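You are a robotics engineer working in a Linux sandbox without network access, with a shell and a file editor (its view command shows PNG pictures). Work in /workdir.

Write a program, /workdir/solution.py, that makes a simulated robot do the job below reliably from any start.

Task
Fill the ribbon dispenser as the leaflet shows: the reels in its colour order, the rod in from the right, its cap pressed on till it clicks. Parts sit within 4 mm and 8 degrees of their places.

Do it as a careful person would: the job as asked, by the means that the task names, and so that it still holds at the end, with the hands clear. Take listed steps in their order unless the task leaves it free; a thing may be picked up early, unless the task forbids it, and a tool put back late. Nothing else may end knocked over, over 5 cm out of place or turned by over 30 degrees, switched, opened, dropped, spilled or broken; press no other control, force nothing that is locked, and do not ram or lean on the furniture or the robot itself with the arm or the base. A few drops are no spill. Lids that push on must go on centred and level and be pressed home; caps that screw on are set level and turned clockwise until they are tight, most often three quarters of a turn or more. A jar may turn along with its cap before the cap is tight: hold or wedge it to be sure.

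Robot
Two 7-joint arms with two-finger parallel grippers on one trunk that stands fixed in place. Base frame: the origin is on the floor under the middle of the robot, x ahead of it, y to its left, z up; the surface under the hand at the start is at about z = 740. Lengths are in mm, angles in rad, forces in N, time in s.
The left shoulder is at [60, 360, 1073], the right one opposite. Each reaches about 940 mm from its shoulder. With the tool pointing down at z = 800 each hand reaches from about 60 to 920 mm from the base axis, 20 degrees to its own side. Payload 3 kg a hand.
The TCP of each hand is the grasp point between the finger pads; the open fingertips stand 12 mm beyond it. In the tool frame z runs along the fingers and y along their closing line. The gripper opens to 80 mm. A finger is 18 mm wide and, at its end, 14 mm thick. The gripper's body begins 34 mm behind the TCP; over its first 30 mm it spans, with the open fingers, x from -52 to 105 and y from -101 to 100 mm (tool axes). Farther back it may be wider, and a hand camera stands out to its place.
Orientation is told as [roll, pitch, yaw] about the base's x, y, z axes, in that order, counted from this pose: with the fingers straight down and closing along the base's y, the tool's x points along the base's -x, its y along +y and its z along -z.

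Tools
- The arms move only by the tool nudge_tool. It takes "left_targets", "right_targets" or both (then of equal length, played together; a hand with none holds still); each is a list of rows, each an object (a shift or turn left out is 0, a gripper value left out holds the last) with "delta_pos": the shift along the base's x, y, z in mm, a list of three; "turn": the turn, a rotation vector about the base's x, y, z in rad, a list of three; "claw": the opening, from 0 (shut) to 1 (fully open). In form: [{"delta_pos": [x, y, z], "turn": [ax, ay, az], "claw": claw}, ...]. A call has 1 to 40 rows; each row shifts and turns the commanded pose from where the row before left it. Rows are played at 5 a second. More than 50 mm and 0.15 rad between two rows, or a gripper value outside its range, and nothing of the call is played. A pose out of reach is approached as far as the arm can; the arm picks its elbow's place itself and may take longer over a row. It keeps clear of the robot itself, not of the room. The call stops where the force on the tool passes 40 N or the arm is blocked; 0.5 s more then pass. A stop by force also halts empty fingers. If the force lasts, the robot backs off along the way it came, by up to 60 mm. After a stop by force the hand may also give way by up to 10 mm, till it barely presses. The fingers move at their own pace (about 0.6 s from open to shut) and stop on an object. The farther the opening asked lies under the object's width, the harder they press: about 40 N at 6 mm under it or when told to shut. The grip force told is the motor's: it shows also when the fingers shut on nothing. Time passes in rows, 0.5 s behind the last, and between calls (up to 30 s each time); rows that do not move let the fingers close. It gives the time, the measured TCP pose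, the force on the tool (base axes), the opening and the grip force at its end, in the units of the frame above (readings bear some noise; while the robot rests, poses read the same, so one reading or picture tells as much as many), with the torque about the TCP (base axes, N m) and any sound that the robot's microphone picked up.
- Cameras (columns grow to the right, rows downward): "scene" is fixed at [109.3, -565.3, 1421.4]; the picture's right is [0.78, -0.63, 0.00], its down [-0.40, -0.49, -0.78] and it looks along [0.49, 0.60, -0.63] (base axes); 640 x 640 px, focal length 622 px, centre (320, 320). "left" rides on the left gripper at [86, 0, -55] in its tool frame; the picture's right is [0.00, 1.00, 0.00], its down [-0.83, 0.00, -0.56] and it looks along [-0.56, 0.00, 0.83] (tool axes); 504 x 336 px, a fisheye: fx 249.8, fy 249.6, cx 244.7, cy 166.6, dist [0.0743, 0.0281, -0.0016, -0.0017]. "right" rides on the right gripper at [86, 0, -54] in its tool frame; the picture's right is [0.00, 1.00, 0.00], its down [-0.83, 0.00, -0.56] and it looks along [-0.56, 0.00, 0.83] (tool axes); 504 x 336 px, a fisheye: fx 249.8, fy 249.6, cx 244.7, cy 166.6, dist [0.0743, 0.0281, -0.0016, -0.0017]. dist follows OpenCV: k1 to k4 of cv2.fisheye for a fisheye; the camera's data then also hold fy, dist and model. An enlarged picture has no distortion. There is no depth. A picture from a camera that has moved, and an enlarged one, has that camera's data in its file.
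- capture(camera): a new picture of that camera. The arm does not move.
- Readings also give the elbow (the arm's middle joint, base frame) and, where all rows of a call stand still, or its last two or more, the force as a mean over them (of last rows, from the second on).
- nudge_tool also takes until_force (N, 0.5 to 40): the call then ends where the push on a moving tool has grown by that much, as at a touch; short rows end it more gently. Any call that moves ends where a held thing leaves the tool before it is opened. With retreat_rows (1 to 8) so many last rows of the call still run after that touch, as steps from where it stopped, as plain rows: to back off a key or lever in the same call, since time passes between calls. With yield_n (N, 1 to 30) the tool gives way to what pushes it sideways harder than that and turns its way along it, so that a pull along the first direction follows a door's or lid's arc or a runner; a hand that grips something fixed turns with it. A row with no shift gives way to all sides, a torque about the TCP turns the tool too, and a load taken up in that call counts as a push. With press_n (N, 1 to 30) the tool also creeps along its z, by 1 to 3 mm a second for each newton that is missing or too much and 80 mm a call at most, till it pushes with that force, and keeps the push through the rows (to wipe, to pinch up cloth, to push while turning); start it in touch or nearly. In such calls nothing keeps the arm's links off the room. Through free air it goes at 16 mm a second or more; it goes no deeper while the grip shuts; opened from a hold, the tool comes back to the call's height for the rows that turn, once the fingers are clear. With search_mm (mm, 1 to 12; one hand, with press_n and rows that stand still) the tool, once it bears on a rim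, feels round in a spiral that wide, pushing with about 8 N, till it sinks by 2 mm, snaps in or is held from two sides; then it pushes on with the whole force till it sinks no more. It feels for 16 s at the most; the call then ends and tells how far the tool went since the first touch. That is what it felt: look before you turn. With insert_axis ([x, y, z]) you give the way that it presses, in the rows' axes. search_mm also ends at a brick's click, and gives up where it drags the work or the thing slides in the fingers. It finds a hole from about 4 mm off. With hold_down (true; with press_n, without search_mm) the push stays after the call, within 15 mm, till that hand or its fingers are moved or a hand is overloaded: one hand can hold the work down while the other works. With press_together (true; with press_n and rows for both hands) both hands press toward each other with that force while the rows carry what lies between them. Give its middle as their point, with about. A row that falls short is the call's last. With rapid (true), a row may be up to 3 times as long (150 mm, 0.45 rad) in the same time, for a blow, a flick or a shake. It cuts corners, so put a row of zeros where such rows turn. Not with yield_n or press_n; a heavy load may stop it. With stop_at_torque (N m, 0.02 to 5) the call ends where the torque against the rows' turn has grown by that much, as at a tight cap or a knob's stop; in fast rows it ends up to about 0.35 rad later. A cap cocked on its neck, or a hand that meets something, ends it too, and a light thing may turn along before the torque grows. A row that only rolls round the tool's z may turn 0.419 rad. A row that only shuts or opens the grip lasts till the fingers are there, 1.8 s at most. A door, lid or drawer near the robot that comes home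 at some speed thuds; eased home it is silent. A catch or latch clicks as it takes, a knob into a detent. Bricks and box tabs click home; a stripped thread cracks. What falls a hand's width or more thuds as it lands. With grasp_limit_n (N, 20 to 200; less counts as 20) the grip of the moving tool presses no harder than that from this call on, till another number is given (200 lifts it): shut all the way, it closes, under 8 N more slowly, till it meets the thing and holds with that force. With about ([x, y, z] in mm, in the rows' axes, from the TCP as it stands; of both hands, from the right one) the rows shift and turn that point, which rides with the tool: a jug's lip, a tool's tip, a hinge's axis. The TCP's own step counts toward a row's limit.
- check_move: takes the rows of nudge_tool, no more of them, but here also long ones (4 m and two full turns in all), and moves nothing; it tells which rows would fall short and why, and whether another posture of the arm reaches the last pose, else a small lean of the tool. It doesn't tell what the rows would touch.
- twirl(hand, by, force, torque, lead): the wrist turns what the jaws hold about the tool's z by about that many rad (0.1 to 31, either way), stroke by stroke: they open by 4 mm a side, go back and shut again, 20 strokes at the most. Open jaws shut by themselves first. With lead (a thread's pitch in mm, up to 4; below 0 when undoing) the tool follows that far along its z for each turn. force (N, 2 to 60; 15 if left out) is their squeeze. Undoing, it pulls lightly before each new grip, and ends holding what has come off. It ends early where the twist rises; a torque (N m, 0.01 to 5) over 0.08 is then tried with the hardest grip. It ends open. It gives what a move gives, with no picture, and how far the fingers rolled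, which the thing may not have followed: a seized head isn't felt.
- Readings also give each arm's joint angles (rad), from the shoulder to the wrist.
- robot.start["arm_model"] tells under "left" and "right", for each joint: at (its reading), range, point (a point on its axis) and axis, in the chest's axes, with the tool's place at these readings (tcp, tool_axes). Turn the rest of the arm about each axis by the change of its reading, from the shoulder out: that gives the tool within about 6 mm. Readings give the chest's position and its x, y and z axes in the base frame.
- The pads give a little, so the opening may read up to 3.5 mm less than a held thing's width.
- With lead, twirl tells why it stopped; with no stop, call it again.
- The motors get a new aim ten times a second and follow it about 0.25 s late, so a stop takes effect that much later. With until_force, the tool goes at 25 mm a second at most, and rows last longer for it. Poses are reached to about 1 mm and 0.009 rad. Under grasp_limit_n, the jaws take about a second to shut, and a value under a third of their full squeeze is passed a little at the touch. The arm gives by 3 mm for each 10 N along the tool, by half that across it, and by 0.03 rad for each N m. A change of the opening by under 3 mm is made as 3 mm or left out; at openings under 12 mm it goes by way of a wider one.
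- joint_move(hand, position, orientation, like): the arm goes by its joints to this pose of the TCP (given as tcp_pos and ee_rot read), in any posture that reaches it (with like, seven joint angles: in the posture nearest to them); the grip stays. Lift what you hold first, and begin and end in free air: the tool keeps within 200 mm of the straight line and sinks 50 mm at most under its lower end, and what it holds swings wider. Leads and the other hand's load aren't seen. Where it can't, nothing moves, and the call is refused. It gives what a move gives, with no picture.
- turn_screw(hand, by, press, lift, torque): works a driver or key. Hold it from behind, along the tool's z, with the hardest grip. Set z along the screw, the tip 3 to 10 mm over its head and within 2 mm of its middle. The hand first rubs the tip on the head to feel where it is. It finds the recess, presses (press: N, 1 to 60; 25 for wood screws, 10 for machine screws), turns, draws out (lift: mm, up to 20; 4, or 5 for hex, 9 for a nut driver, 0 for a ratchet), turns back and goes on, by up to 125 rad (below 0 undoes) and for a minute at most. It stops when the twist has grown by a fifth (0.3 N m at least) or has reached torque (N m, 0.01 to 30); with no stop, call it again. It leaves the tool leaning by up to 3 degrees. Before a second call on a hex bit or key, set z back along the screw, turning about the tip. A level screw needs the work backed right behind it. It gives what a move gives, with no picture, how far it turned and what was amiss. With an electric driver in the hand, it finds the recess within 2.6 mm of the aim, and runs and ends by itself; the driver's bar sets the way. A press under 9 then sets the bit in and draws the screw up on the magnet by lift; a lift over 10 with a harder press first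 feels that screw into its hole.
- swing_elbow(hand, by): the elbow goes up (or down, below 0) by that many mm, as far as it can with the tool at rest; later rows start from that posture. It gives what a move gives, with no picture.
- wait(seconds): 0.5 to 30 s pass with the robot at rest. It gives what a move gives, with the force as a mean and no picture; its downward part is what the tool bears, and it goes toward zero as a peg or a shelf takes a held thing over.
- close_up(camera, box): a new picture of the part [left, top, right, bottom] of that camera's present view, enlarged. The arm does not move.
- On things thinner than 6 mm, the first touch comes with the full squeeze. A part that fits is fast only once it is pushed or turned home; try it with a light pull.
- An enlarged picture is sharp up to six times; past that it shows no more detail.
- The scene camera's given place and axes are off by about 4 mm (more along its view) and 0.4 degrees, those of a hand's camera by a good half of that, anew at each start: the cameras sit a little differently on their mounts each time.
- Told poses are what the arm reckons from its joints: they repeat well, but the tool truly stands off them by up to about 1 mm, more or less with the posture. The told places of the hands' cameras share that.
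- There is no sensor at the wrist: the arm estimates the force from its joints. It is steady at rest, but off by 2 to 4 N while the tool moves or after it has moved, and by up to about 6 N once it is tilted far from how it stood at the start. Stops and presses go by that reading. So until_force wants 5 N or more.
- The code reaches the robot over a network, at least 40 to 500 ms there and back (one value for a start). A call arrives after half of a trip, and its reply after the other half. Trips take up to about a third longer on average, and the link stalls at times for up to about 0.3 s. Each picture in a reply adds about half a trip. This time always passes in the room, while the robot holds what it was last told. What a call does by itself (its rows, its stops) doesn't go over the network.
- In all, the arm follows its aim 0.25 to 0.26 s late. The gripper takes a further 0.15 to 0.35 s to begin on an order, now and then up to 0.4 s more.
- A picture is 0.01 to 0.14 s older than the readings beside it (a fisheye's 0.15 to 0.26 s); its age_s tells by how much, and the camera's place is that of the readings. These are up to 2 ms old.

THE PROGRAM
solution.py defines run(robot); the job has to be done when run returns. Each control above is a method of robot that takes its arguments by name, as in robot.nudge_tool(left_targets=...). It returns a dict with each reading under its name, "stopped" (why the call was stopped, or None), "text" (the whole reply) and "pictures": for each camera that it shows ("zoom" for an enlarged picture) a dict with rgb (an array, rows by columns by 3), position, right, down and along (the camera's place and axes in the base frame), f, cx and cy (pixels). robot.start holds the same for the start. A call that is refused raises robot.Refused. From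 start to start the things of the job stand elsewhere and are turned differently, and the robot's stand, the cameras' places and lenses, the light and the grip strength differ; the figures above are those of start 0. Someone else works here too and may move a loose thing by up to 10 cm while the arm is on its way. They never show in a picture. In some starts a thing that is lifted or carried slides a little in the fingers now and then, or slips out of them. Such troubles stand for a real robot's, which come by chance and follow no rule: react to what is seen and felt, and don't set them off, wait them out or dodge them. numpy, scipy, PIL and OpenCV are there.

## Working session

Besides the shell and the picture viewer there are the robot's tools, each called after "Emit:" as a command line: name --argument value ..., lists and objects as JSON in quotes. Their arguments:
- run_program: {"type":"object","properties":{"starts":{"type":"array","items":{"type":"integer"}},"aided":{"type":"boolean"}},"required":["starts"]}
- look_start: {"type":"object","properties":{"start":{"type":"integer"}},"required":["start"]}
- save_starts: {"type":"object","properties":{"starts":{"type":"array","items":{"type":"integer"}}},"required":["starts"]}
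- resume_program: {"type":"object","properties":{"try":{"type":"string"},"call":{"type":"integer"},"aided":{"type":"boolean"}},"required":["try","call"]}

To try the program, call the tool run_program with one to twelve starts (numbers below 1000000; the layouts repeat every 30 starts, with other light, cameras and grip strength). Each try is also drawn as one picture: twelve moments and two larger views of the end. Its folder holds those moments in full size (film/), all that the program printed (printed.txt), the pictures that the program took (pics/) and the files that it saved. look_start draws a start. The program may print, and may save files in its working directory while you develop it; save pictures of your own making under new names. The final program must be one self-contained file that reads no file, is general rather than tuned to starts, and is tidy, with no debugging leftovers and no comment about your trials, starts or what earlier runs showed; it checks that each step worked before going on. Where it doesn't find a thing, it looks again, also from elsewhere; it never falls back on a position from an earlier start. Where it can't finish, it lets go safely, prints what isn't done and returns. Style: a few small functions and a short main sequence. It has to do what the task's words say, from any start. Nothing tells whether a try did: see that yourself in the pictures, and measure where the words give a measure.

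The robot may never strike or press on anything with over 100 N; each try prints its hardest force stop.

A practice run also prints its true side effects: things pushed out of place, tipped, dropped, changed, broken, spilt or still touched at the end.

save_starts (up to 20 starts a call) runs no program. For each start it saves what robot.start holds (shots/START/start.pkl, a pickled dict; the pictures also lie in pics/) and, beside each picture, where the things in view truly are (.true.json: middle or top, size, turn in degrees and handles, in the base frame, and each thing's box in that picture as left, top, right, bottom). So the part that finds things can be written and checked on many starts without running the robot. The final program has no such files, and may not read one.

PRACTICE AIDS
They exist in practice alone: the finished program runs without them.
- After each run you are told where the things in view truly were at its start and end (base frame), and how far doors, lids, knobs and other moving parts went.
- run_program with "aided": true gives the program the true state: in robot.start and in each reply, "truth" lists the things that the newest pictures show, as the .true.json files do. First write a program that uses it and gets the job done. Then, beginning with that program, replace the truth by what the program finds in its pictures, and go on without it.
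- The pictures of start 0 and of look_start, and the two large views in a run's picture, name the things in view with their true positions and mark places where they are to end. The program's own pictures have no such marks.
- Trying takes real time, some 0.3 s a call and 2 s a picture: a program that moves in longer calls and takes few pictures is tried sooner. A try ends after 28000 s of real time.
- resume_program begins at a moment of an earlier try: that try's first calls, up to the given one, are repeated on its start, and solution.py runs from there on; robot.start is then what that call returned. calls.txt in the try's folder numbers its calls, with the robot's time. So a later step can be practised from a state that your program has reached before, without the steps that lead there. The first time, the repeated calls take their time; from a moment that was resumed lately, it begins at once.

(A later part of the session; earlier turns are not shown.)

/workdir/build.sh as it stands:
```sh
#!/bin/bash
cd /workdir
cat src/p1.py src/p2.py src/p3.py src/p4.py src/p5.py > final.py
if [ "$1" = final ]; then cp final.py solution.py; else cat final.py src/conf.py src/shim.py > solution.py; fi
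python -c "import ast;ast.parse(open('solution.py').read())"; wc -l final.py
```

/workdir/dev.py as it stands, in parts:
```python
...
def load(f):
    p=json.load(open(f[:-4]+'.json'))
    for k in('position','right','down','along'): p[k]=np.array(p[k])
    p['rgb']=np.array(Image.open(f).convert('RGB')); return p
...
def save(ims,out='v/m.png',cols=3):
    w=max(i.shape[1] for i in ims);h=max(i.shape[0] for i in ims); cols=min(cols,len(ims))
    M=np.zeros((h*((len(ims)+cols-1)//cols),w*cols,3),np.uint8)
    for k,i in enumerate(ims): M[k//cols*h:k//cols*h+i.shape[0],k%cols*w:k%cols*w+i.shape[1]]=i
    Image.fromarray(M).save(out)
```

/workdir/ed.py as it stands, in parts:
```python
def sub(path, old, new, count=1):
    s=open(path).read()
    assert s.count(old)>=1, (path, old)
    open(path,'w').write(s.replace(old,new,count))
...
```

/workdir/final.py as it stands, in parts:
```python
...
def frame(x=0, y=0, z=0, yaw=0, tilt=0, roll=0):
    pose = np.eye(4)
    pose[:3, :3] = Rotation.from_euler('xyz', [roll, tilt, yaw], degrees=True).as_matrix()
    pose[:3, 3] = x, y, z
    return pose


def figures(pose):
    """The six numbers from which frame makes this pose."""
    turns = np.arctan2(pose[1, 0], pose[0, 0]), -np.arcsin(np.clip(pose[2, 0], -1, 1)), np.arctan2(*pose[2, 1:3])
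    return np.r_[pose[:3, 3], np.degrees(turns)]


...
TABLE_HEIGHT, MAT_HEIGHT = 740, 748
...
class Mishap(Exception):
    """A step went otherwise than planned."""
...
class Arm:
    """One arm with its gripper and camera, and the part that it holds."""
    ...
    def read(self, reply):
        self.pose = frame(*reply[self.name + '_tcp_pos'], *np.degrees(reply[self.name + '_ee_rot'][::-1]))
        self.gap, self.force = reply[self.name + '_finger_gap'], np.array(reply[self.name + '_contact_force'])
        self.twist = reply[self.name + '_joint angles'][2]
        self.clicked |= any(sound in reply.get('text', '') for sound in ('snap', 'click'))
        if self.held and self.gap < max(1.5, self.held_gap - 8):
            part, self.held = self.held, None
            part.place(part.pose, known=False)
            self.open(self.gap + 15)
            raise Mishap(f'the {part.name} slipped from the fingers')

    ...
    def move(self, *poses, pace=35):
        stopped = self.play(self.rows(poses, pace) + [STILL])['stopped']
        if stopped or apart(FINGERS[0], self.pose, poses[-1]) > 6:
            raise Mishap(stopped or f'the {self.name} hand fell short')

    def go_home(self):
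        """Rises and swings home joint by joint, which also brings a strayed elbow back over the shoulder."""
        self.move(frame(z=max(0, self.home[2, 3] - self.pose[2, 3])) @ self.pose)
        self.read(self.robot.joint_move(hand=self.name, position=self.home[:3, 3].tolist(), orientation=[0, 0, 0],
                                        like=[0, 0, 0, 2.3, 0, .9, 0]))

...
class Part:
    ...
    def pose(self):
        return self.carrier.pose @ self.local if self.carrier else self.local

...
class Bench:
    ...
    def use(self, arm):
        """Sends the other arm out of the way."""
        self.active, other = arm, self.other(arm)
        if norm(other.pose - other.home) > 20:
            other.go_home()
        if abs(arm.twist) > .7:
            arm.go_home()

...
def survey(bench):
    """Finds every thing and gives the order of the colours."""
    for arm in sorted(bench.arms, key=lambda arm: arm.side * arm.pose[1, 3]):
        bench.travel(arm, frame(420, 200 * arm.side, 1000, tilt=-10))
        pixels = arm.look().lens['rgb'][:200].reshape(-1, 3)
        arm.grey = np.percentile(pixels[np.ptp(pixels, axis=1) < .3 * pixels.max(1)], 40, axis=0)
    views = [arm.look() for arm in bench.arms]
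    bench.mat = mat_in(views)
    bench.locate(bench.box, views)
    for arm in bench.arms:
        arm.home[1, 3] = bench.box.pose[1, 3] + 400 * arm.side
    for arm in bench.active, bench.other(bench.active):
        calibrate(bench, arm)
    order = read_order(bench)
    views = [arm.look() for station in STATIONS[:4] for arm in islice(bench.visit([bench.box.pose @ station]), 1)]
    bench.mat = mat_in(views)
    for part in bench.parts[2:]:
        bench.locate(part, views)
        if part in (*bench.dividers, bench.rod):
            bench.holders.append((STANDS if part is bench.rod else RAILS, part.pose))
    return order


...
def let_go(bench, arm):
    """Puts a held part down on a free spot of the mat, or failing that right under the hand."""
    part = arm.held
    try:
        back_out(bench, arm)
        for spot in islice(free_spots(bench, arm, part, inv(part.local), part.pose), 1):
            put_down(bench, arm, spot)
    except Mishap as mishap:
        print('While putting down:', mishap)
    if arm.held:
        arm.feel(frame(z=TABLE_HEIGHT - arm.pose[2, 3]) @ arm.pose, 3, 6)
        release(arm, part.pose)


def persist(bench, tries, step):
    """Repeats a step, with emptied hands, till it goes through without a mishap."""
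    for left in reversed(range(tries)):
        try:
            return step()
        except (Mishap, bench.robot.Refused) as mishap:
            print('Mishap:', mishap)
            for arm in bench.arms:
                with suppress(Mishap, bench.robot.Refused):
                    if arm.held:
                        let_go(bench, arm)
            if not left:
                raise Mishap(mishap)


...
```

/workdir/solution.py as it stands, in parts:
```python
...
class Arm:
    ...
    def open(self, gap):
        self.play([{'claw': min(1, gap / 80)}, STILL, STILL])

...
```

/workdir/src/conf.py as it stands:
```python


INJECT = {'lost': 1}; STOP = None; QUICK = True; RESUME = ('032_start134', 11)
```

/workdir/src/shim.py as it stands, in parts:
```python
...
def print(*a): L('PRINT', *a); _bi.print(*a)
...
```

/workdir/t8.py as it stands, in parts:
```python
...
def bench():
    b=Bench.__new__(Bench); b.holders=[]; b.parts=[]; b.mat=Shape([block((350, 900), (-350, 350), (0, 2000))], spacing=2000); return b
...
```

View /workdir/v/m.png

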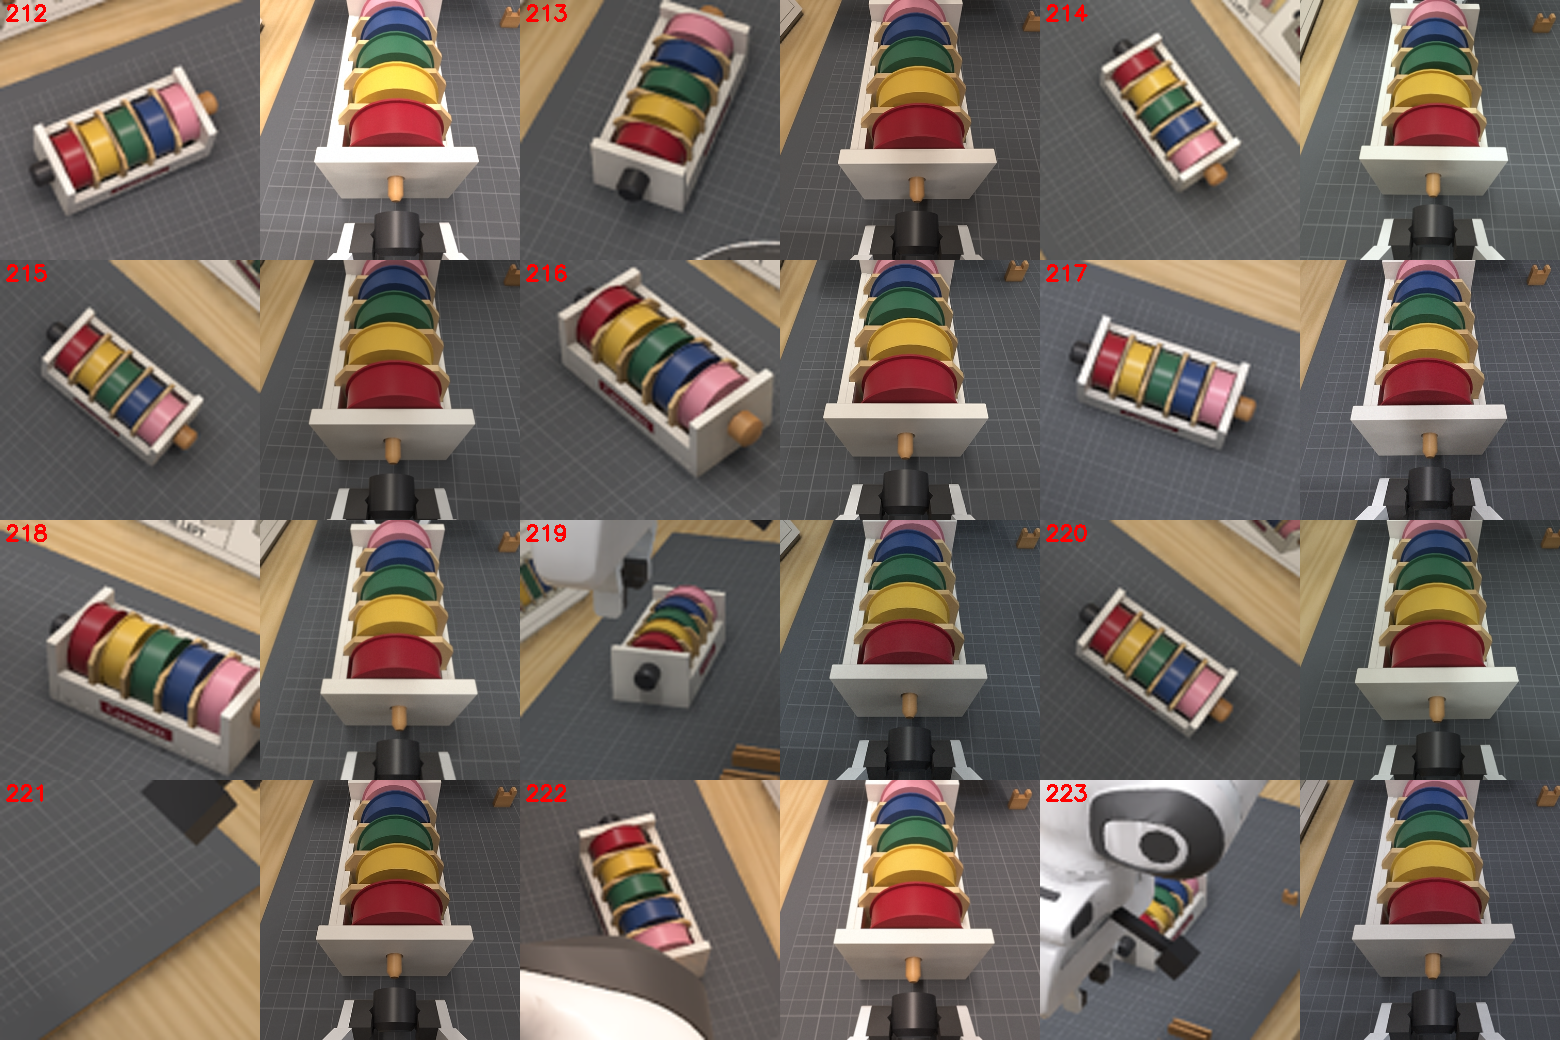

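Emit:
run_program --starts '[224,225,226,227,228,229,4711,18342,90210,333337,612045,987653]' --aided false

```text
start 224: the program ran to its end; ended at 932 s after 583 calls; force stops 0; side effects: none; picture: runs/036_start224/film.png
truly, at the start (base frame, mm): divider middle [385.0, 355.0, 771.0], turned -90.0 degrees; divider middle [385.0, 313.0, 771.0], turned -90.0 degrees; divider middle [385.0, 271.0, 771.0], turned -90.0 degrees; divider middle [385.0, 229.0, 771.0], turned -90.0 degrees; ribbon reel middle [585.0, -195.0, 758.0], turned -90.0 degrees; ribbon reel middle [580.0, 228.0, 758.0], turned 8.0 degrees; ribbon reel middle [470.0, 423.0, 758.0], turned 140.0 degrees; ribbon reel middle [557.0, -53.0, 758.0], turned 87.0 degrees; ribbon reel middle [604.0, 419.0, 758.0], turned -115.0 degrees; wooden rod middle [385.0, -123.0, 764.0], turned -86.0 degrees; end cap middle [364.0, 87.0, 757.0], turned -166.0 degrees; ribbon dispenser leaflet middle [776.0, 15.0, 873.0], turned -97.0 degrees; ribbon dispenser middle [510.0, 75.0, 775.0], turned -90.0 degrees; ribbon dispenser board middle [470.0, 75.0, 752.0], turned -90.0 degrees
truly, at the end (base frame, mm): divider middle [515.0, 35.0, 777.0], turned -88.0 degrees; divider middle [514.0, 63.0, 777.0], turned -88.0 degrees; divider middle [513.0, 90.0, 777.0], turned -88.0 degrees; divider middle [512.0, 118.0, 777.0], turned -88.0 degrees; ribbon reel middle [511.0, 132.0, 782.0], turned -178.0 degrees; ribbon reel middle [512.0, 103.0, 782.0], turned -177.0 degrees; ribbon reel middle [515.0, 77.0, 782.0], turned -178.0 degrees; ribbon reel middle [513.0, 49.0, 782.0], turned 1.0 degrees; ribbon reel middle [516.0, 22.0, 782.0], turned 2.0 degrees; wooden rod middle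 [513.0, 73.0, 781.0], turned 2.0 degrees; end cap middle [511.0, 161.0, 781.0], turned -178.0 degrees
The dispenser is filled: red, yellow, green, blue, pink

start 225: the program ran to its end; ended at 1055 s after 597 calls; force stops 0; side effects: none; picture: runs/036_start225/film.png
truly, at the start (base frame, mm): divider middle [435.0, 205.0, 771.0], turned -90.0 degrees; divider middle [435.0, 163.0, 771.0], turned -90.0 degrees; divider middle [435.0, 121.0, 771.0], turned -90.0 degrees; divider middle [435.0, 79.0, 771.0], turned -90.0 degrees; ribbon reel middle [742.0, -304.0, 750.0], turned 119.0 degrees; ribbon reel middle [625.0, 95.0, 758.0], turned -90.0 degrees; ribbon reel middle [544.0, 193.0, 758.0], turned 73.0 degrees; ribbon reel middle [597.0, -232.0, 758.0], turned 116.0 degrees; ribbon reel middle [632.0, 248.0, 758.0], turned -96.0 degrees; wooden rod middle [435.0, -273.0, 764.0], turned -87.0 degrees; end cap middle [423.0, -23.0, 757.0], turned -166.0 degrees; ribbon dispenser middle [560.0, -75.0, 775.0], turned -90.0 degrees; ribbon dispenser board middle [520.0, -75.0, 752.0], turned -90.0 degrees; ribbon dispenser leaflet middle [835.0, -13.0, 873.0], turned -88.0 degrees
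truly, at the end (base frame, mm): divider middle [559.0, -117.0, 777.0], turned -91.0 degrees; divider middle [560.0, -89.0, 777.0], turned -91.0 degrees; divider middle [561.0, -62.0, 777.0], turned -91.0 degrees; divider middle [561.0, -34.0, 777.0], turned -91.0 degrees; ribbon reel middle [562.0, -21.0, 782.0], turned -1.0 degrees; ribbon reel middle [560.0, -48.0, 782.0], turned -1.0 degrees; ribbon reel middle [561.0, -76.0, 782.0], turned -1.0 degrees; ribbon reel middle [559.0, -102.0, 782.0], turned 0.0 degrees; ribbon reel middle [559.0, -131.0, 782.0], turned -1.0 degrees; wooden rod middle [560.0, -79.0, 781.0], turned 82.0 degrees; end cap middle [561.0, 9.0, 781.0], turned -1.0 degrees
Mishap: the blue reel has moved
The dispenser is filled: red, yellow, green, blue, pink

start 226: the program ran to its end; ended at 917 s after 560 calls; force stops 0; side effects: none; picture: runs/036_start226/film.png
truly, at the start (base frame, mm): divider middle [585.0, 205.0, 771.0], turned -90.0 degrees; divider middle [585.0, 163.0, 771.0], turned -90.0 degrees; divider middle [585.0, 121.0, 771.0], turned -90.0 degrees; divider middle [585.0, 79.0, 771.0], turned -90.0 degrees; ribbon reel middle [785.0, -345.0, 758.0], turned -90.0 degrees; ribbon reel middle [802.0, 72.0, 758.0], turned -172.0 degrees; ribbon reel middle [703.0, 203.0, 758.0], turned 151.0 degrees; ribbon reel middle [738.0, -227.0, 758.0], turned -154.0 degrees; ribbon reel middle [827.0, 207.0, 756.0], turned 38.0 degrees; wooden rod middle [585.0, -273.0, 764.0], turned -85.0 degrees; end cap middle [603.0, -121.0, 757.0], turned 4.0 degrees; ribbon dispenser middle [710.0, -75.0, 775.0], turned -90.0 degrees; ribbon dispenser board middle [670.0, -75.0, 752.0], turned -90.0 degrees
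truly, at the end (base frame, mm): divider middle [710.0, -115.0, 777.0], turned -90.0 degrees; divider middle [710.0, -87.0, 777.0], turned -91.0 degrees; divider middle [710.0, -59.0, 777.0], turned -90.0 degrees; divider middle [710.0, -32.0, 777.0], turned -91.0 degrees; ribbon reel middle [709.0, -19.0, 782.0], turned 179.0 degrees; ribbon reel middle [710.0, -46.0, 782.0], turned -1.0 degrees; ribbon reel middle [711.0, -73.0, 782.0], turned 179.0 degrees; ribbon reel middle [709.0, -101.0, 782.0], turned 0.0 degrees; ribbon reel middle [709.0, -128.0, 782.0], turned 179.0 degrees; wooden rod middle [710.0, -76.0, 781.0], turned 63.0 degrees; end cap middle [711.0, 11.0, 781.0], turned 179.0 degrees
The dispenser is filled: red, yellow, green, blue, pink

start 227: the program ran to its end; ended at 928 s after 603 calls; force stops 0; side effects: none; picture: runs/036_start227/film.png
truly, at the start (base frame, mm): divider middle [485.0, 255.0, 771.0], turned -90.0 degrees; divider middle [485.0, 213.0, 771.0], turned -90.0 degrees; divider middle [485.0, 171.0, 771.0], turned -90.0 degrees; divider middle [485.0, 129.0, 771.0], turned -90.0 degrees; ribbon reel middle [645.0, -291.0, 758.0], turned -141.0 degrees; ribbon reel middle [642.0, 141.0, 758.0], turned 122.0 degrees; ribbon reel middle [585.0, 235.0, 758.0], turned -90.0 degrees; ribbon reel middle [654.0, -153.0, 758.0], turned -75.0 degrees; ribbon reel middle [719.0, 272.0, 758.0], turned -93.0 degrees; wooden rod middle [485.0, -223.0, 764.0], turned -87.0 degrees; end cap middle [475.0, 68.0, 757.0], turned 71.0 degrees; ribbon dispenser middle [610.0, -25.0, 775.0], turned -90.0 degrees; ribbon dispenser board middle [570.0, -25.0, 752.0], turned -90.0 degrees; ribbon dispenser leaflet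 middle [863.0, -56.0, 873.0], turned -86.0 degrees
truly, at the end (base frame, mm): divider middle [609.0, -65.0, 777.0], turned -90.0 degrees; divider middle [610.0, -38.0, 777.0], turned -90.0 degrees; divider middle [610.0, -10.0, 777.0], turned -90.0 degrees; divider middle [610.0, 18.0, 777.0], turned -90.0 degrees; ribbon reel middle [611.0, 31.0, 782.0], turned 180.0 degrees; ribbon reel middle [611.0, 3.0, 782.0], turned 0.0 degrees; ribbon reel middle [611.0, -23.0, 782.0], turned 0.0 degrees; ribbon reel middle [610.0, -52.0, 782.0], turned -180.0 degrees; ribbon reel middle [611.0, -79.0, 782.0], turned 0.0 degrees; wooden rod middle [610.0, -27.0, 781.0], turned 0.0 degrees; end cap middle [610.0, 61.0, 781.0], turned 180.0 degrees
Mishap: the fingers met something on the way to the red reel
The dispenser is filled: red, yellow, green, blue, pink

start 228: the program ran to its end; ended at 898 s after 505 calls; force stops 0; side effects: none; picture: runs/036_start228/film.png
truly, at the start (base frame, mm): divider middle [385.0, 255.0, 771.0], turned -90.0 degrees; divider middle [385.0, 213.0, 771.0], turned -90.0 degrees; divider middle [385.0, 171.0, 771.0], turned -90.0 degrees; divider middle [385.0, 129.0, 771.0], turned -90.0 degrees; ribbon reel middle [572.0, -277.0, 758.0], turned -84.0 degrees; ribbon reel middle [579.0, 128.0, 758.0], turned 101.0 degrees; ribbon reel middle [485.0, 235.0, 758.0], turned -90.0 degrees; ribbon reel middle [537.0, -156.0, 758.0], turned -39.0 degrees; ribbon reel middle [600.0, 322.0, 758.0], turned -28.0 degrees; wooden rod middle [385.0, -223.0, 764.0], turned -86.0 degrees; end cap middle [397.0, 92.0, 757.0], turned 119.0 degrees; ribbon dispenser middle [510.0, -25.0, 775.0], turned -90.0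 degrees; ribbon dispenser board middle [470.0, -25.0, 752.0], turned -90.0 degrees; ribbon dispenser leaflet middle [746.0, -13.0, 873.0], turned -92.0 degrees
truly, at the end (base frame, mm): divider middle [512.0, -66.0, 777.0], turned -90.0 degrees; divider middle [511.0, -38.0, 777.0], turned -90.0 degrees; divider middle [511.0, -11.0, 777.0], turned -90.0 degrees; divider middle [511.0, 17.0, 777.0], turned -90.0 degrees; ribbon reel middle [512.0, 30.0, 782.0], turned -180.0 degrees; ribbon reel middle [512.0, 3.0, 782.0], turned -180.0 degrees; ribbon reel middle [511.0, -25.0, 782.0], turned 1.0 degrees; ribbon reel middle [512.0, -51.0, 782.0], turned -179.0 degrees; ribbon reel middle [600.0, 322.0, 758.0], turned -28.0 degrees; wooden rod middle [385.0, -223.0, 764.0], turned -85.0 degrees; end cap middle [397.0, 92.0, 757.0], turned 119.0 degrees; ribbon dispenser middle [511.0, -25.0, 775.0], turned -90.0 degrees; ribbon dispenser board middle [470.0, -25.0, 752.0], turned -90.0 degrees; ribbon dispenser leaflet middle [746.0, -13.0, 873.0], turned -92.0 degrees
Mishap: the red reel has moved
Mishap: the green reel slipped from the fingers
Mishap: the blue reel slipped from the fingers
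Mishap: the right hand fell short
Mishap: the right hand fell short
Mishap: the right hand fell short
Mishap: the right hand fell short
Mishap: the right hand fell short
Mishap: the right hand fell short
Not done: pink reel, rod, cap

start 229: the program ran to its end; ended at 1015 s after 646 calls; force stops 0; side effects: none; picture: runs/036_start229/film.png
truly, at the start (base frame, mm): divider middle [535.0, 305.0, 771.0], turned -90.0 degrees; divider middle [535.0, 263.0, 771.0], turned -90.0 degrees; divider middle [535.0, 221.0, 771.0], turned -90.0 degrees; divider middle [535.0, 179.0, 771.0], turned -90.0 degrees; ribbon reel middle [735.0, -245.0, 758.0], turned -90.0 degrees; ribbon reel middle [711.0, 232.0, 758.0], turned -108.0 degrees; ribbon reel middle [595.0, 379.0, 757.0], turned -103.0 degrees; ribbon reel middle [697.0, -123.0, 758.0], turned 47.0 degrees; ribbon reel middle [706.0, 367.0, 758.0], turned -85.0 degrees; wooden rod middle [535.0, -173.0, 764.0], turned -87.0 degrees; end cap middle [548.0, 94.0, 757.0], turned -131.0 degrees; ribbon dispenser middle [660.0, 25.0, 775.0], turned -90.0 degrees; ribbon dispenser board middle [620.0, 25.0, 752.0], turned -90.0 degrees; ribbon dispenser leaflet middle [913.0, 58.0, 873.0], turned -97.0 degrees
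truly, at the end (base frame, mm): divider middle [661.0, -17.0, 777.0], turned -89.0 degrees; divider middle [662.0, 11.0, 777.0], turned -90.0 degrees; divider middle [661.0, 38.0, 777.0], turned -89.0 degrees; divider middle [660.0, 66.0, 777.0], turned -89.0 degrees; ribbon reel middle [662.0, 79.0, 782.0], turned -179.0 degrees; ribbon reel middle [661.0, 51.0, 782.0], turned 1.0 degrees; ribbon reel middle [659.0, 25.0, 782.0], turned -179.0 degrees; ribbon reel middle [662.0, -3.0, 782.0], turned 0.0 degrees; ribbon reel middle [663.0, -31.0, 782.0], turned 1.0 degrees; wooden rod middle [661.0, 21.0, 781.0], turned 1.0 degrees; end cap middle [660.0, 109.0, 781.0], turned 1.0 degrees
Mishap: the green reel slipped from the fingers
Mishap: the pink reel slipped from the fingers
The dispenser is filled: red, yellow, green, blue, pink

start 4711: the program ran to its end; ended at 1215 s after 646 calls; force stops 0; side effects: none; picture: runs/036_start4711/film.png
truly, at the start (base frame, mm): divider middle [485.0, 355.0, 771.0], turned -90.0 degrees; divider middle [485.0, 313.0, 771.0], turned -90.0 degrees; divider middle [485.0, 271.0, 771.0], turned -90.0 degrees; divider middle [485.0, 229.0, 771.0], turned -90.0 degrees; ribbon reel middle [646.0, -183.0, 758.0], turned 111.0 degrees; ribbon reel middle [681.0, 266.0, 758.0], turned -109.0 degrees; ribbon reel middle [549.0, 420.0, 758.0], turned 140.0 degrees; ribbon reel middle [642.0, -84.0, 758.0], turned 56.0 degrees; ribbon reel middle [682.0, 358.0, 758.0], turned -151.0 degrees; wooden rod middle [485.0, -123.0, 764.0], turned -87.0 degrees; end cap middle [466.0, 96.0, 757.0], turned -112.0 degrees; ribbon dispenser middle [610.0, 75.0, 775.0], turned -90.0 degrees; ribbon dispenser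 board middle [570.0, 75.0, 752.0], turned -90.0 degrees; ribbon dispenser leaflet middle [890.0, 29.0, 873.0], turned -95.0 degrees
truly, at the end (base frame, mm): divider middle [612.0, 36.0, 777.0], turned -89.0 degrees; divider middle [611.0, 63.0, 777.0], turned -89.0 degrees; divider middle [612.0, 91.0, 777.0], turned -89.0 degrees; divider middle [611.0, 118.0, 777.0], turned -89.0 degrees; ribbon reel middle [612.0, 132.0, 782.0], turned 0.0 degrees; ribbon reel middle [612.0, 105.0, 782.0], turned 1.0 degrees; ribbon reel middle [613.0, 78.0, 782.0], turned 1.0 degrees; ribbon reel middle [612.0, 50.0, 782.0], turned 1.0 degrees; ribbon reel middle [611.0, 23.0, 782.0], turned 0.0 degrees; wooden rod middle [612.0, 74.0, 781.0], turned 1.0 degrees; end cap middle [611.0, 162.0, 781.0], turned 0.0 degrees
Mishap: the divider slipped from the fingers
The dispenser is filled: red, yellow, green, blue, pink

start 18342: the program ran to its end; ended at 1070 s after 569 calls; force stops 0; side effects: none; picture: runs/036_start18342/film.png
truly, at the start (base frame, mm): divider middle [485.0, 255.0, 771.0], turned -90.0 degrees; divider middle [485.0, 213.0, 771.0], turned -90.0 degrees; divider middle [485.0, 171.0, 771.0], turned -90.0 degrees; divider middle [485.0, 129.0, 771.0], turned -90.0 degrees; ribbon reel middle [685.0, -295.0, 758.0], turned -90.0 degrees; ribbon reel middle [669.0, 105.0, 758.0], turned 126.0 degrees; ribbon reel middle [649.0, 336.0, 756.0], turned -133.0 degrees; ribbon reel middle [685.0, -195.0, 758.0], turned -90.0 degrees; ribbon reel middle [675.0, 245.0, 758.0], turned -90.0 degrees; wooden rod middle [485.0, -223.0, 764.0], turned -85.0 degrees; end cap middle [409.0, 81.0, 753.0], turned -137.0 degrees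; ribbon dispenser middle [610.0, -25.0, 775.0], turned -90.0 degrees; ribbon dispenser board middle [570.0, -25.0, 752.0], turned -90.0 degrees; ribbon dispenser leaflet middle [886.0, 21.0, 873.0], turned -87.0 degrees
truly, at the end (base frame, mm): divider middle [614.0, -66.0, 777.0], turned -88.0 degrees; divider middle [613.0, -38.0, 777.0], turned -88.0 degrees; divider middle [612.0, -10.0, 777.0], turned -88.0 degrees; divider middle [611.0, 17.0, 777.0], turned -88.0 degrees; ribbon reel middle [609.0, 30.0, 782.0], turned -178.0 degrees; ribbon reel middle [611.0, 3.0, 782.0], turned 2.0 degrees; ribbon reel middle [613.0, -24.0, 782.0], turned -178.0 degrees; ribbon reel middle [612.0, -51.0, 782.0], turned -178.0 degrees; ribbon reel middle [612.0, -79.0, 782.0], turned 2.0 degrees; wooden rod middle [613.0, -27.0, 781.0], turned 161.0 degrees; end cap middle [609.0, 60.0, 781.0], turned 2.0 degrees
The dispenser is filled: red, yellow, green, blue, pink

start 90210: the program ran to its end; ended at 953 s after 559 calls; force stops 0; side effects: none; picture: runs/036_start90210/film.png
truly, at the start (base frame, mm): divider middle [535.0, 255.0, 771.0], turned -90.0 degrees; divider middle [535.0, 213.0, 771.0], turned -90.0 degrees; divider middle [535.0, 171.0, 771.0], turned -90.0 degrees; divider middle [535.0, 129.0, 771.0], turned -90.0 degrees; ribbon reel middle [741.0, -283.0, 758.0], turned 152.0 degrees; ribbon reel middle [745.0, 142.0, 758.0], turned 136.0 degrees; ribbon reel middle [635.0, 235.0, 758.0], turned -90.0 degrees; ribbon reel middle [713.0, -182.0, 758.0], turned -3.0 degrees; ribbon reel middle [742.0, 267.0, 758.0], turned -56.0 degrees; wooden rod middle [535.0, -223.0, 764.0], turned -85.0 degrees; end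 cap middle [615.0, -134.0, 757.0], turned 65.0 degrees; ribbon dispenser middle [660.0, -25.0, 775.0], turned -90.0 degrees; ribbon dispenser board middle [620.0, -25.0, 752.0], turned -90.0 degrees
truly, at the end (base frame, mm): divider middle [659.0, -66.0, 777.0], turned -91.0 degrees; divider middle [659.0, -38.0, 777.0], turned -91.0 degrees; divider middle [659.0, -11.0, 777.0], turned -91.0 degrees; divider middle [660.0, 17.0, 777.0], turned -91.0 degrees; ribbon reel middle [661.0, 30.0, 782.0], turned -1.0 degrees; ribbon reel middle [661.0, 2.0, 782.0], turned 179.0 degrees; ribbon reel middle [660.0, -25.0, 782.0], turned -1.0 degrees; ribbon reel middle [659.0, -52.0, 782.0], turned 179.0 degrees; ribbon reel middle [659.0, -80.0, 782.0], turned -1.0 degrees; wooden rod middle [659.0, -28.0, 781.0], turned -1.0 degrees; end cap middle [661.0, 60.0, 781.0], turned 179.0 degrees
The dispenser is filled: red, yellow, green, blue, pink

start 333337: the program ran to its end; ended at 862 s after 564 calls; force stops 0; side effects: none; picture: runs/036_start333337/film.png
truly, at the start (base frame, mm): divider middle [535.0, 155.0, 771.0], turned -90.0 degrees; divider middle [535.0, 113.0, 771.0], turned -90.0 degrees; divider middle [535.0, 71.0, 771.0], turned -90.0 degrees; divider middle [535.0, 29.0, 771.0], turned -90.0 degrees; ribbon reel middle [735.0, -395.0, 758.0], turned -90.0 degrees; ribbon reel middle [692.0, 34.0, 758.0], turned 25.0 degrees; ribbon reel middle [607.0, 233.0, 756.0], turned -168.0 degrees; ribbon reel middle [709.0, -263.0, 758.0], turned 37.0 degrees; ribbon reel middle [723.0, 215.0, 758.0], turned -105.0 degrees; wooden rod middle [535.0, -323.0, 764.0], turned -86.0 degrees; end cap middle [550.0, -64.0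, 757.0], turned -153.0 degrees; ribbon dispenser middle [660.0, -125.0, 775.0], turned -90.0 degrees; ribbon dispenser board middle [620.0, -125.0, 752.0], turned -90.0 degrees
truly, at the end (base frame, mm): divider middle [663.0, -167.0, 777.0], turned -89.0 degrees; divider middle [662.0, -139.0, 777.0], turned -90.0 degrees; divider middle [662.0, -112.0, 777.0], turned -90.0 degrees; divider middle [662.0, -84.0, 777.0], turned -90.0 degrees; ribbon reel middle [663.0, -71.0, 782.0], turned 0.0 degrees; ribbon reel middle [663.0, -98.0, 782.0], turned -180.0 degrees; ribbon reel middle [660.0, -124.0, 782.0], turned 180.0 degrees; ribbon reel middle [662.0, -153.0, 782.0], turned 180.0 degrees; ribbon reel middle [664.0, -180.0, 782.0], turned 0.0 degrees; wooden rod middle [662.0, -129.0, 781.0], turned 63.0 degrees; end cap middle [662.0, -42.0, 781.0], turned 0.0 degrees
The dispenser is filled: red, yellow, green, blue, pink

start 612045: the program ran to its end; ended at 1039 s after 592 calls; force stops 0; side effects: none; picture: runs/036_start612045/film.png
truly, at the start (base frame, mm): divider middle [435.0, 205.0, 771.0], turned -90.0 degrees; divider middle [435.0, 163.0, 771.0], turned -90.0 degrees; divider middle [435.0, 121.0, 771.0], turned -90.0 degrees; divider middle [435.0, 79.0, 771.0], turned -90.0 degrees; ribbon reel middle [742.0, -304.0, 750.0], turned 119.0 degrees; ribbon reel middle [625.0, 95.0, 758.0], turned -90.0 degrees; ribbon reel middle [544.0, 193.0, 758.0], turned 73.0 degrees; ribbon reel middle [597.0, -232.0, 758.0], turned 116.0 degrees; ribbon reel middle [632.0, 248.0, 758.0], turned -96.0 degrees; wooden rod middle [435.0, -273.0, 764.0], turned -87.0 degrees; end cap middle [423.0, -23.0, 757.0],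 turned -166.0 degrees; ribbon dispenser middle [560.0, -75.0, 775.0], turned -90.0 degrees; ribbon dispenser leaflet middle [835.0, -13.0, 873.0], turned -88.0 degrees; ribbon dispenser board middle [520.0, -75.0, 752.0], turned -90.0 degrees
truly, at the end (base frame, mm): divider middle [562.0, -114.0, 777.0], turned -90.0 degrees; divider middle [561.0, -86.0, 777.0], turned -89.0 degrees; divider middle [561.0, -59.0, 777.0], turned -90.0 degrees; divider middle [561.0, -31.0, 777.0], turned -89.0 degrees; ribbon reel middle [562.0, -18.0, 782.0], turned 0.0 degrees; ribbon reel middle [559.0, -45.0, 782.0], turned 1.0 degrees; ribbon reel middle [560.0, -73.0, 782.0], turned 1.0 degrees; ribbon reel middle [563.0, -100.0, 782.0], turned 0.0 degrees; ribbon reel middle [561.0, -127.0, 782.0], turned 0.0 degrees; wooden rod middle [561.0, -76.0, 781.0], turned 55.0 degrees; end cap middle [561.0, 12.0, 781.0], turned 0.0 degrees
The dispenser is filled: red, yellow, green, blue, pink

start 987653: the program ran to its end; ended at 869 s after 542 calls; force stops 0; side effects: none; picture: runs/036_start987653/film.png
truly, at the start (base frame, mm): divider middle [435.0, 255.0, 771.0], turned -90.0 degrees; divider middle [435.0, 213.0, 771.0], turned -90.0 degrees; divider middle [435.0, 171.0, 771.0], turned -90.0 degrees; divider middle [435.0, 129.0, 771.0], turned -90.0 degrees; ribbon reel middle [635.0, -295.0, 758.0], turned -90.0 degrees; ribbon reel middle [650.0, 119.0, 758.0], turned -30.0 degrees; ribbon reel middle [535.0, 279.0, 758.0], turned 170.0 degrees; ribbon reel middle [608.0, -168.0, 758.0], turned 145.0 degrees; ribbon reel middle [658.0, 304.0, 758.0], turned 36.0 degrees; wooden rod middle [435.0, -223.0, 764.0], turned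 -86.0 degrees; end cap middle [408.0, -30.0, 757.0], turned 150.0 degrees; ribbon dispenser middle [560.0, -25.0, 775.0], turned -90.0 degrees; ribbon dispenser board middle [520.0, -25.0, 752.0], turned -90.0 degrees; ribbon dispenser leaflet middle [830.0, -57.0, 873.0], turned -94.0 degrees
truly, at the end (base frame, mm): divider middle [560.0, -68.0, 777.0], turned -90.0 degrees; divider middle [560.0, -40.0, 777.0], turned -90.0 degrees; divider middle [559.0, -12.0, 777.0], turned -90.0 degrees; divider middle [560.0, 16.0, 777.0], turned -90.0 degrees; ribbon reel middle [559.0, 29.0, 782.0], turned -179.0 degrees; ribbon reel middle [561.0, 2.0, 782.0], turned 0.0 degrees; ribbon reel middle [561.0, -26.0, 782.0], turned 180.0 degrees; ribbon reel middle [557.0, -54.0, 782.0], turned 0.0 degrees; ribbon reel middle [559.0, -81.0, 782.0], turned -180.0 degrees; wooden rod middle [559.0, -30.0, 781.0], turned 67.0 degrees; end cap middle [559.0, 58.0, 781.0], turned 180.0 degrees
The dispenser is filled: red, yellow, green, blue, pink
```

```bash
cd /workdir && cp solution.py /tmp/sol036.py && cp -r src /tmp/src036 && tail -32 runs/036_start228/calls.txt | tr '\n' ';'; ls runs/036_start228/pics | sort -n | tail -6; python3 - <<'EOF'
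import glob,numpy as np,cv2
from PIL import Image
d='runs/036_start228'
F=sorted(glob.glob(d+'/film/*'))[-3:]
print(F)
Image.fromarray(np.hstack([cv2.resize(np.array(Image.open(f).convert('RGB'))[:,120:520],(600,600)) for f in F])).save('v/m.png')
EOF
```

```text
474 838.0 s capture;475 853.4 s check_move;476 857.7 s nudge_tool;477 859.4 s nudge_tool;478 859.6 s close_up;479 861.0 s nudge_tool;480 864.5 s nudge_tool;481 865.8 s nudge_tool;482 867.1 s nudge_tool;483 868.4 s nudge_tool;484 869.7 s nudge_tool;485 871.6 s nudge_tool;486 874.9 s nudge_tool;487 877.4 s nudge_tool;488 877.6 s close_up;489 877.9 s close_up;490 879.4 s nudge_tool;491 884.1 s nudge_tool;492 885.8 s nudge_tool;493 887.3 s nudge_tool;494 888.8 s nudge_tool;495 889.0 s close_up;496 889.3 s close_up;497 890.6 s nudge_tool;498 891.5 s nudge_tool;499 892.4 s nudge_tool;500 893.3 s nudge_tool;501 894.2 s nudge_tool;502 895.1 s nudge_tool;503 896.4 s nudge_tool;504 897.3 s joint_move;505 898.2 s nudge_tool;542_zoom.json
542_zoom.png
548_zoom.json
548_zoom.png
549_zoom.json
549_zoom.png
['runs/036_start228/film/09_688s.png', 'runs/036_start228/film/10_766s.png', 'runs/036_start228/film/11_898s.png']
```

View /workdir/v/m.png

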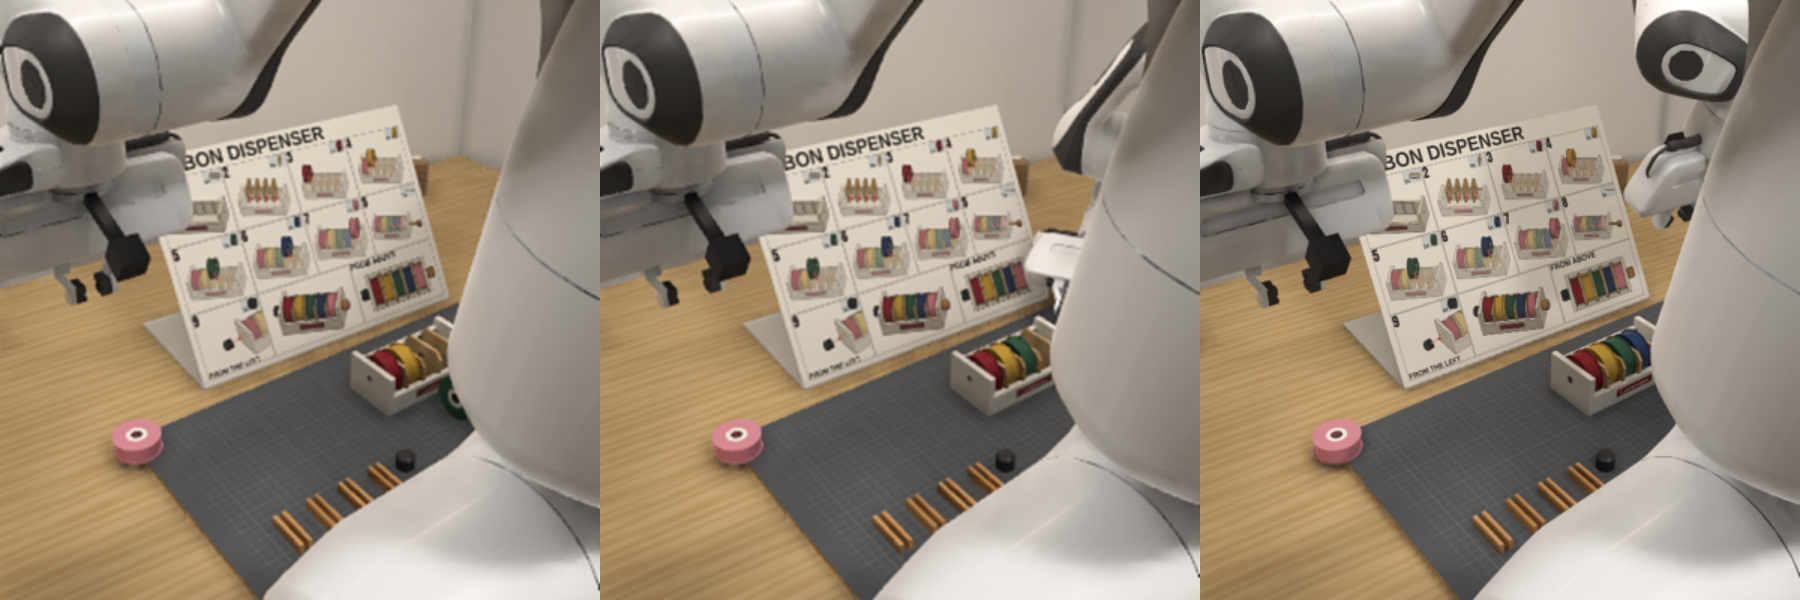

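```bash
cd /workdir && cat > solution.py <<'EOF'
def run(robot):
    def show(r):
        print(r['right_tcp_pos'], r['right_ee_rot'], r['right_joint angles'], r['right_elbow'], r['right_contact_force'], r['stopped'])
    r = robot.wait(seconds=.5); show(r)
    z = 1020 - r['right_tcp_pos'][2]
    rows = [{'delta_pos': [0, 0, z / 4]}] * 4
    print(robot.check_move(right_targets=rows)['text'][:900])
    r = robot.nudge_tool(right_targets=rows + 2 * [{'delta_pos': [0, 0, 0]}]); show(r)
    print([l[:300] for l in r['text'].split('\n') if any(w in l for w in ('short', 'reach', 'limit', 'clear'))])
    r = robot.joint_move(hand='right', position=[520, -425, 1020], orientation=[0, 0, 0], like=[0, 0, 0, 2.3, 0, .9, 0]); show(r)
EOF
python3 -c "
import pickle,glob
s=pickle.load(open(glob.glob('/workdir/shots/*/start.pkl')[0],'rb'))
m=s['arm_model']['right']; print([j['range'] for j in m['joints']] if 'joints' in m else m)"
```

```text
{'at': [0.21502, 0.10891, 0.0932, 1.8853, -0.01117, 1.14773, 0.31189], 'range': [[-2.86234, 2.86234], [-1.72788, 1.72788], [-2.86234, 2.86234], [0.10472, 3.03687], [-2.86234, 2.86234], [-0.57596, 3.12414], [-3.64774, 2.07694]], 'point': [[60.0, -360.0, 0.0], [60.0, -360.0, 0.0], [93.6, -352.7, 314.1], [171.7, -327.7, 305.2], [537.5, -210.7, 222.8], [537.5, -210.7, 222.8], [621.2, -183.6, 115.8]], 'axis': [[0.0, 0.0, 1.0], [-0.2134, 0.977, 0.0], [0.1063, 0.0232, 0.9941], [-0.3028, 0.953, 0.0101], [0.8678, 0.2801, -0.4105], [-0.3072, 0.9516, -0.0001], [0.0002, -0.0001, -1.0]], 'slides': [False, False, False, False, False, False, False], 'tcp': [621.2, -183.6, 15.8], 'tool_axes': [[-1.0, -0.0003, -0.0002], [-0.0003, 1.0, -0.0001], [0.0002, -0.0001, -1.0]]}
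```

Emit:
resume_program --try "036_start228" --call 496 --aided false

```text
start 228: the program ran to its end; ended at 897 s after 4 calls; force stops 0; side effects: none; picture: runs/037_start228/film.png
truly, at the start (base frame, mm): divider middle [385.0, 255.0, 771.0], turned -90.0 degrees; divider middle [385.0, 213.0, 771.0], turned -90.0 degrees; divider middle [385.0, 171.0, 771.0], turned -90.0 degrees; divider middle [385.0, 129.0, 771.0], turned -90.0 degrees; ribbon reel middle [572.0, -277.0, 758.0], turned -84.0 degrees; ribbon reel middle [579.0, 128.0, 758.0], turned 101.0 degrees; ribbon reel middle [485.0, 235.0, 758.0], turned -90.0 degrees; ribbon reel middle [537.0, -156.0, 758.0], turned -39.0 degrees; ribbon reel middle [600.0, 322.0, 758.0], turned -28.0 degrees; wooden rod middle [385.0, -223.0, 764.0], turned -86.0 degrees; end cap middle [397.0, 92.0, 757.0], turned 119.0 degrees; ribbon dispenser middle [510.0, -25.0, 775.0], turned -90.0 degrees; ribbon dispenser board middle [470.0, -25.0, 752.0], turned -90.0 degrees; ribbon dispenser leaflet middle [746.0, -13.0, 873.0], turned -92.0 degrees
truly, at the end (base frame, mm): divider middle [512.0, -66.0, 777.0], turned -90.0 degrees; divider middle [511.0, -38.0, 777.0], turned -90.0 degrees; divider middle [511.0, -11.0, 777.0], turned -90.0 degrees; divider middle [511.0, 17.0, 777.0], turned -90.0 degrees; ribbon reel middle [512.0, 30.0, 782.0], turned -180.0 degrees; ribbon reel middle [512.0, 3.0, 782.0], turned -180.0 degrees; ribbon reel middle [511.0, -25.0, 782.0], turned 1.0 degrees; ribbon reel middle [512.0, -51.0, 782.0], turned -179.0 degrees; ribbon reel middle [600.0, 322.0, 758.0], turned -28.0 degrees; wooden rod middle [385.0, -223.0, 764.0], turned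 -85.0 degrees; end cap middle [397.0, 92.0, 757.0], turned 119.0 degrees
[502.1, -86.6, 883.4] [0.008, -0.351, 0.017] [0.597, 0.468, 0.136, 1.939, 2.571, -0.529, -1.983] [231.9, -230.1, 1318.0] [1.6, 1.9, 1.4] None
right hand would fall short: row 2, 3, 4 (row 2: joint 5, 6 at its end (1 is at the shoulder); short by 24.0 mm and 0.017 rad; another posture of the arm reaches the last pose)
[501.2, -86.9, 927.2] [0.014, -0.356, 0.016] [0.791, 0.394, -0.133, 1.902, 2.857, -0.574, -2.265] [205.9, -228.0, 1333.2] [2.0, 1.5, 1.0] None
['right hand out of reach, approached as far as the arm can: row 2 (row 2: joint 5, 6 at its end (1 is at the shoulder); short by 24.0 mm and 0.017 rad)']
[519.9, -425.4, 1019.6] [0.002, -0.005, 0.002] [-0.099, -0.187, -0.042, 2.423, -0.007, 0.899, -0.138] [81.9, -366.1, 1399.0] [0.9, 1.4, 0.8] None
```

```bash
cd /workdir && cp /tmp/sol036.py solution.py && python3 - <<'EOF'
import glob,pickle,numpy as np
np.set_printoptions(precision=2,suppress=True,linewidth=220)
n=0; allj=[]
for f in sorted(glob.glob('runs/0[23]*/moves.pkl')):
    if int(f[5:8])<22: continue
    M=pickle.load(open(f,'rb'))
    if len(M)<100: continue
    n+=1
    J=np.array([m[10] for m in M]); allj.append(J)
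    bad=np.flatnonzero((abs(J[:,4])>1.7)&(J[:,5]<0.0)|(abs(J[:,4])>2.5))
    if len(bad):
        k=bad[np.argmax(abs(J[bad,4]))]; m=M[k]
        print(f[5:-10],len(bad),'first',M[bad[0]][0],'last',M[bad[-1]][0],m[1],m[3],np.degrees(m[4]).round(),J[k])
J=np.vstack(allj); print(n,'runs')
for k in range(7): print(k+1,np.percentile(J[:,k],[0,.1,1,50,99,99.9,100]))
print('j5 share >1.2,1.5,2',[(abs(J[:,4])>t).mean().round(4) for t in (1.2,1.5,2)])
EOF
```

```text
022_start18 3 first 403 last 406 left [599.5, 321.3, 825.8] [ -0. -28.   6.] [ 0.1   0.46 -0.18  2.18 -1.98 -0.05  2.06]
022_start24 3 first 333 last 336 left [589.2, 226.3, 825.3] [  0. -28. -15.] [-0.08  0.48  0.15  2.17 -2.01 -0.04  1.8 ]
029_start107 3 first 297 last 300 left [584.2, 235.9, 825.4] [  0. -28. -30.] [-0.04  0.47  0.42  2.2   1.89 -0.08 -2.14]
029_start117 2 first 370 last 371 left [534.2, 336.6, 825.9] [  0. -28. -30.] [-0.46  0.37  0.61  2.39  1.93 -0.   -2.38]
032_start126 3 first 246 last 249 right [583.9, -381.7, 824.3] [  0. -28.  18.] [-0.39  0.45  0.48  2.25  1.87 -0.06 -2.2 ]
55 runs
1 [-2.56 -2.34 -1.17  0.21  1.31  1.99  2.37]
2 [-1.19 -1.07 -0.5   0.55  1.15  1.4   1.5 ]
3 [-2.15 -1.28 -0.77  0.17  1.8   2.44  2.48]
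4 [0.65 0.92 1.27 2.05 2.75 2.8  2.91]
5 [-2.2  -2.04 -1.52 -0.07  1.72  2.21  2.32]
6 [-0.54 -0.48 -0.3   0.65  1.75  1.92  2.29]
7 [-2.71 -2.5  -2.08  0.61  2.05  2.08  2.09]
j5 share >1.2,1.5,2 [np.float64(0.1095), np.float64(0.0286), np.float64(0.005)]
```

```bash
cd /workdir && cat > e4.py <<'EOF'
from ed import *
sub('src/p3.py', "        self.twist = reply[self.name + '_joint angles'][2]\n", "        self.twisted = (np.abs(reply[self.name + '_joint angles'])[[2, 4]] > (.7, 1.5)).any()\n")
sub('src/p3.py', '''        """Rises and swings home joint by joint, which also brings a strayed elbow back over the shoulder."""
        self.move(frame(z=max(0, self.home[2, 3] - self.pose[2, 3])) @ self.pose)
''', '''        """Rises as far as it can and swings home joint by joint, which also untwists the elbow and the wrist."""
        with suppress(Mishap):
            self.move(frame(z=max(0, self.home[2, 3] - self.pose[2, 3])) @ self.pose)
        if self.pose[2, 3] < MAT_HEIGHT + 110:
            raise Mishap(f'the {self.name} hand cannot rise')
''')
sub('src/p4.py', "        if abs(arm.twist) > .7:\n", "        if arm.twisted:\n")
sub('src/p5.py', '''    """Repeats a step, with emptied hands, till it goes through without a mishap."""
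''', '''    """Repeats a step, from home and with emptied hands, till it goes through without a mishap."""
''')
sub('src/p5.py', '''                    if arm.held:
                        let_go(bench, arm)
            if not left:
''', '''                    if arm.held:
                        let_go(bench, arm)
            withdraw(bench)
            if not left:
''')
sub('src/p5.py', '''def persist(bench, tries, step):''', '''def withdraw(bench):
    for arm in bench.arms:
        with suppress(Mishap, bench.robot.Refused):
            arm.go_home()


def persist(bench, tries, step):''')
sub('src/p5.py', '''    for arm in bench.arms:
        with suppress(Mishap, robot.Refused):
            arm.go_home()''', '''    withdraw(bench)''')
open('src/conf.py','w').write("\n\nINJECT = {}; STOP = None; QUICK = True\n")
EOF
python3 e4.py && ./build.sh final && grep -n "twist" final.py && sed -n '/^def let_go/,/^def seated/p' final.py
```

```text
1266 final.py
513:        self.twisted = (np.abs(reply[self.name + '_joint angles'])[[2, 4]] > (.7, 1.5)).any()
560:        """Rises as far as it can and swings home joint by joint, which also untwists the elbow and the wrist."""
745:        if arm.twisted:
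def let_go(bench, arm):
    """Puts a held part down on a free spot of the mat, or failing that right under the hand."""
    part = arm.held
    try:
        back_out(bench, arm)
        for spot in islice(free_spots(bench, arm, part, inv(part.local), part.pose), 1):
            put_down(bench, arm, spot)
    except Mishap as mishap:
        print('While putting down:', mishap)
    if arm.held:
        arm.feel(frame(z=TABLE_HEIGHT - arm.pose[2, 3]) @ arm.pose, 3, 6)
        release(arm, part.pose)


def withdraw(bench):
    for arm in bench.arms:
        with suppress(Mishap, bench.robot.Refused):
            arm.go_home()


def persist(bench, tries, step):
    """Repeats a step, from home and with emptied hands, till it goes through without a mishap."""
    for left in reversed(range(tries)):
        try:
            return step()
        except (Mishap, bench.robot.Refused) as mishap:
            print('Mishap:', mishap)
            for arm in bench.arms:
                with suppress(Mishap, bench.robot.Refused):
                    if arm.held:
                        let_go(bench, arm)
            withdraw(bench)
            if not left:
                raise Mishap(mishap)


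def seated(bench, part, seat):
```

```bash
cd /workdir && cat final.py - > solution.py <<'EOF'


def run(robot):
    robot.start = dict(robot.start, pictures={h: robot.capture(camera=h)['pictures'][h] for h in ('left', 'right')})
    arm = Arm(robot, 'right', -1)
    print('twisted', arm.twisted, figures(arm.pose).round())
    arm.go_home()
    print('twisted', arm.twisted, figures(arm.pose).round())
EOF
```

```text
(no output)
```

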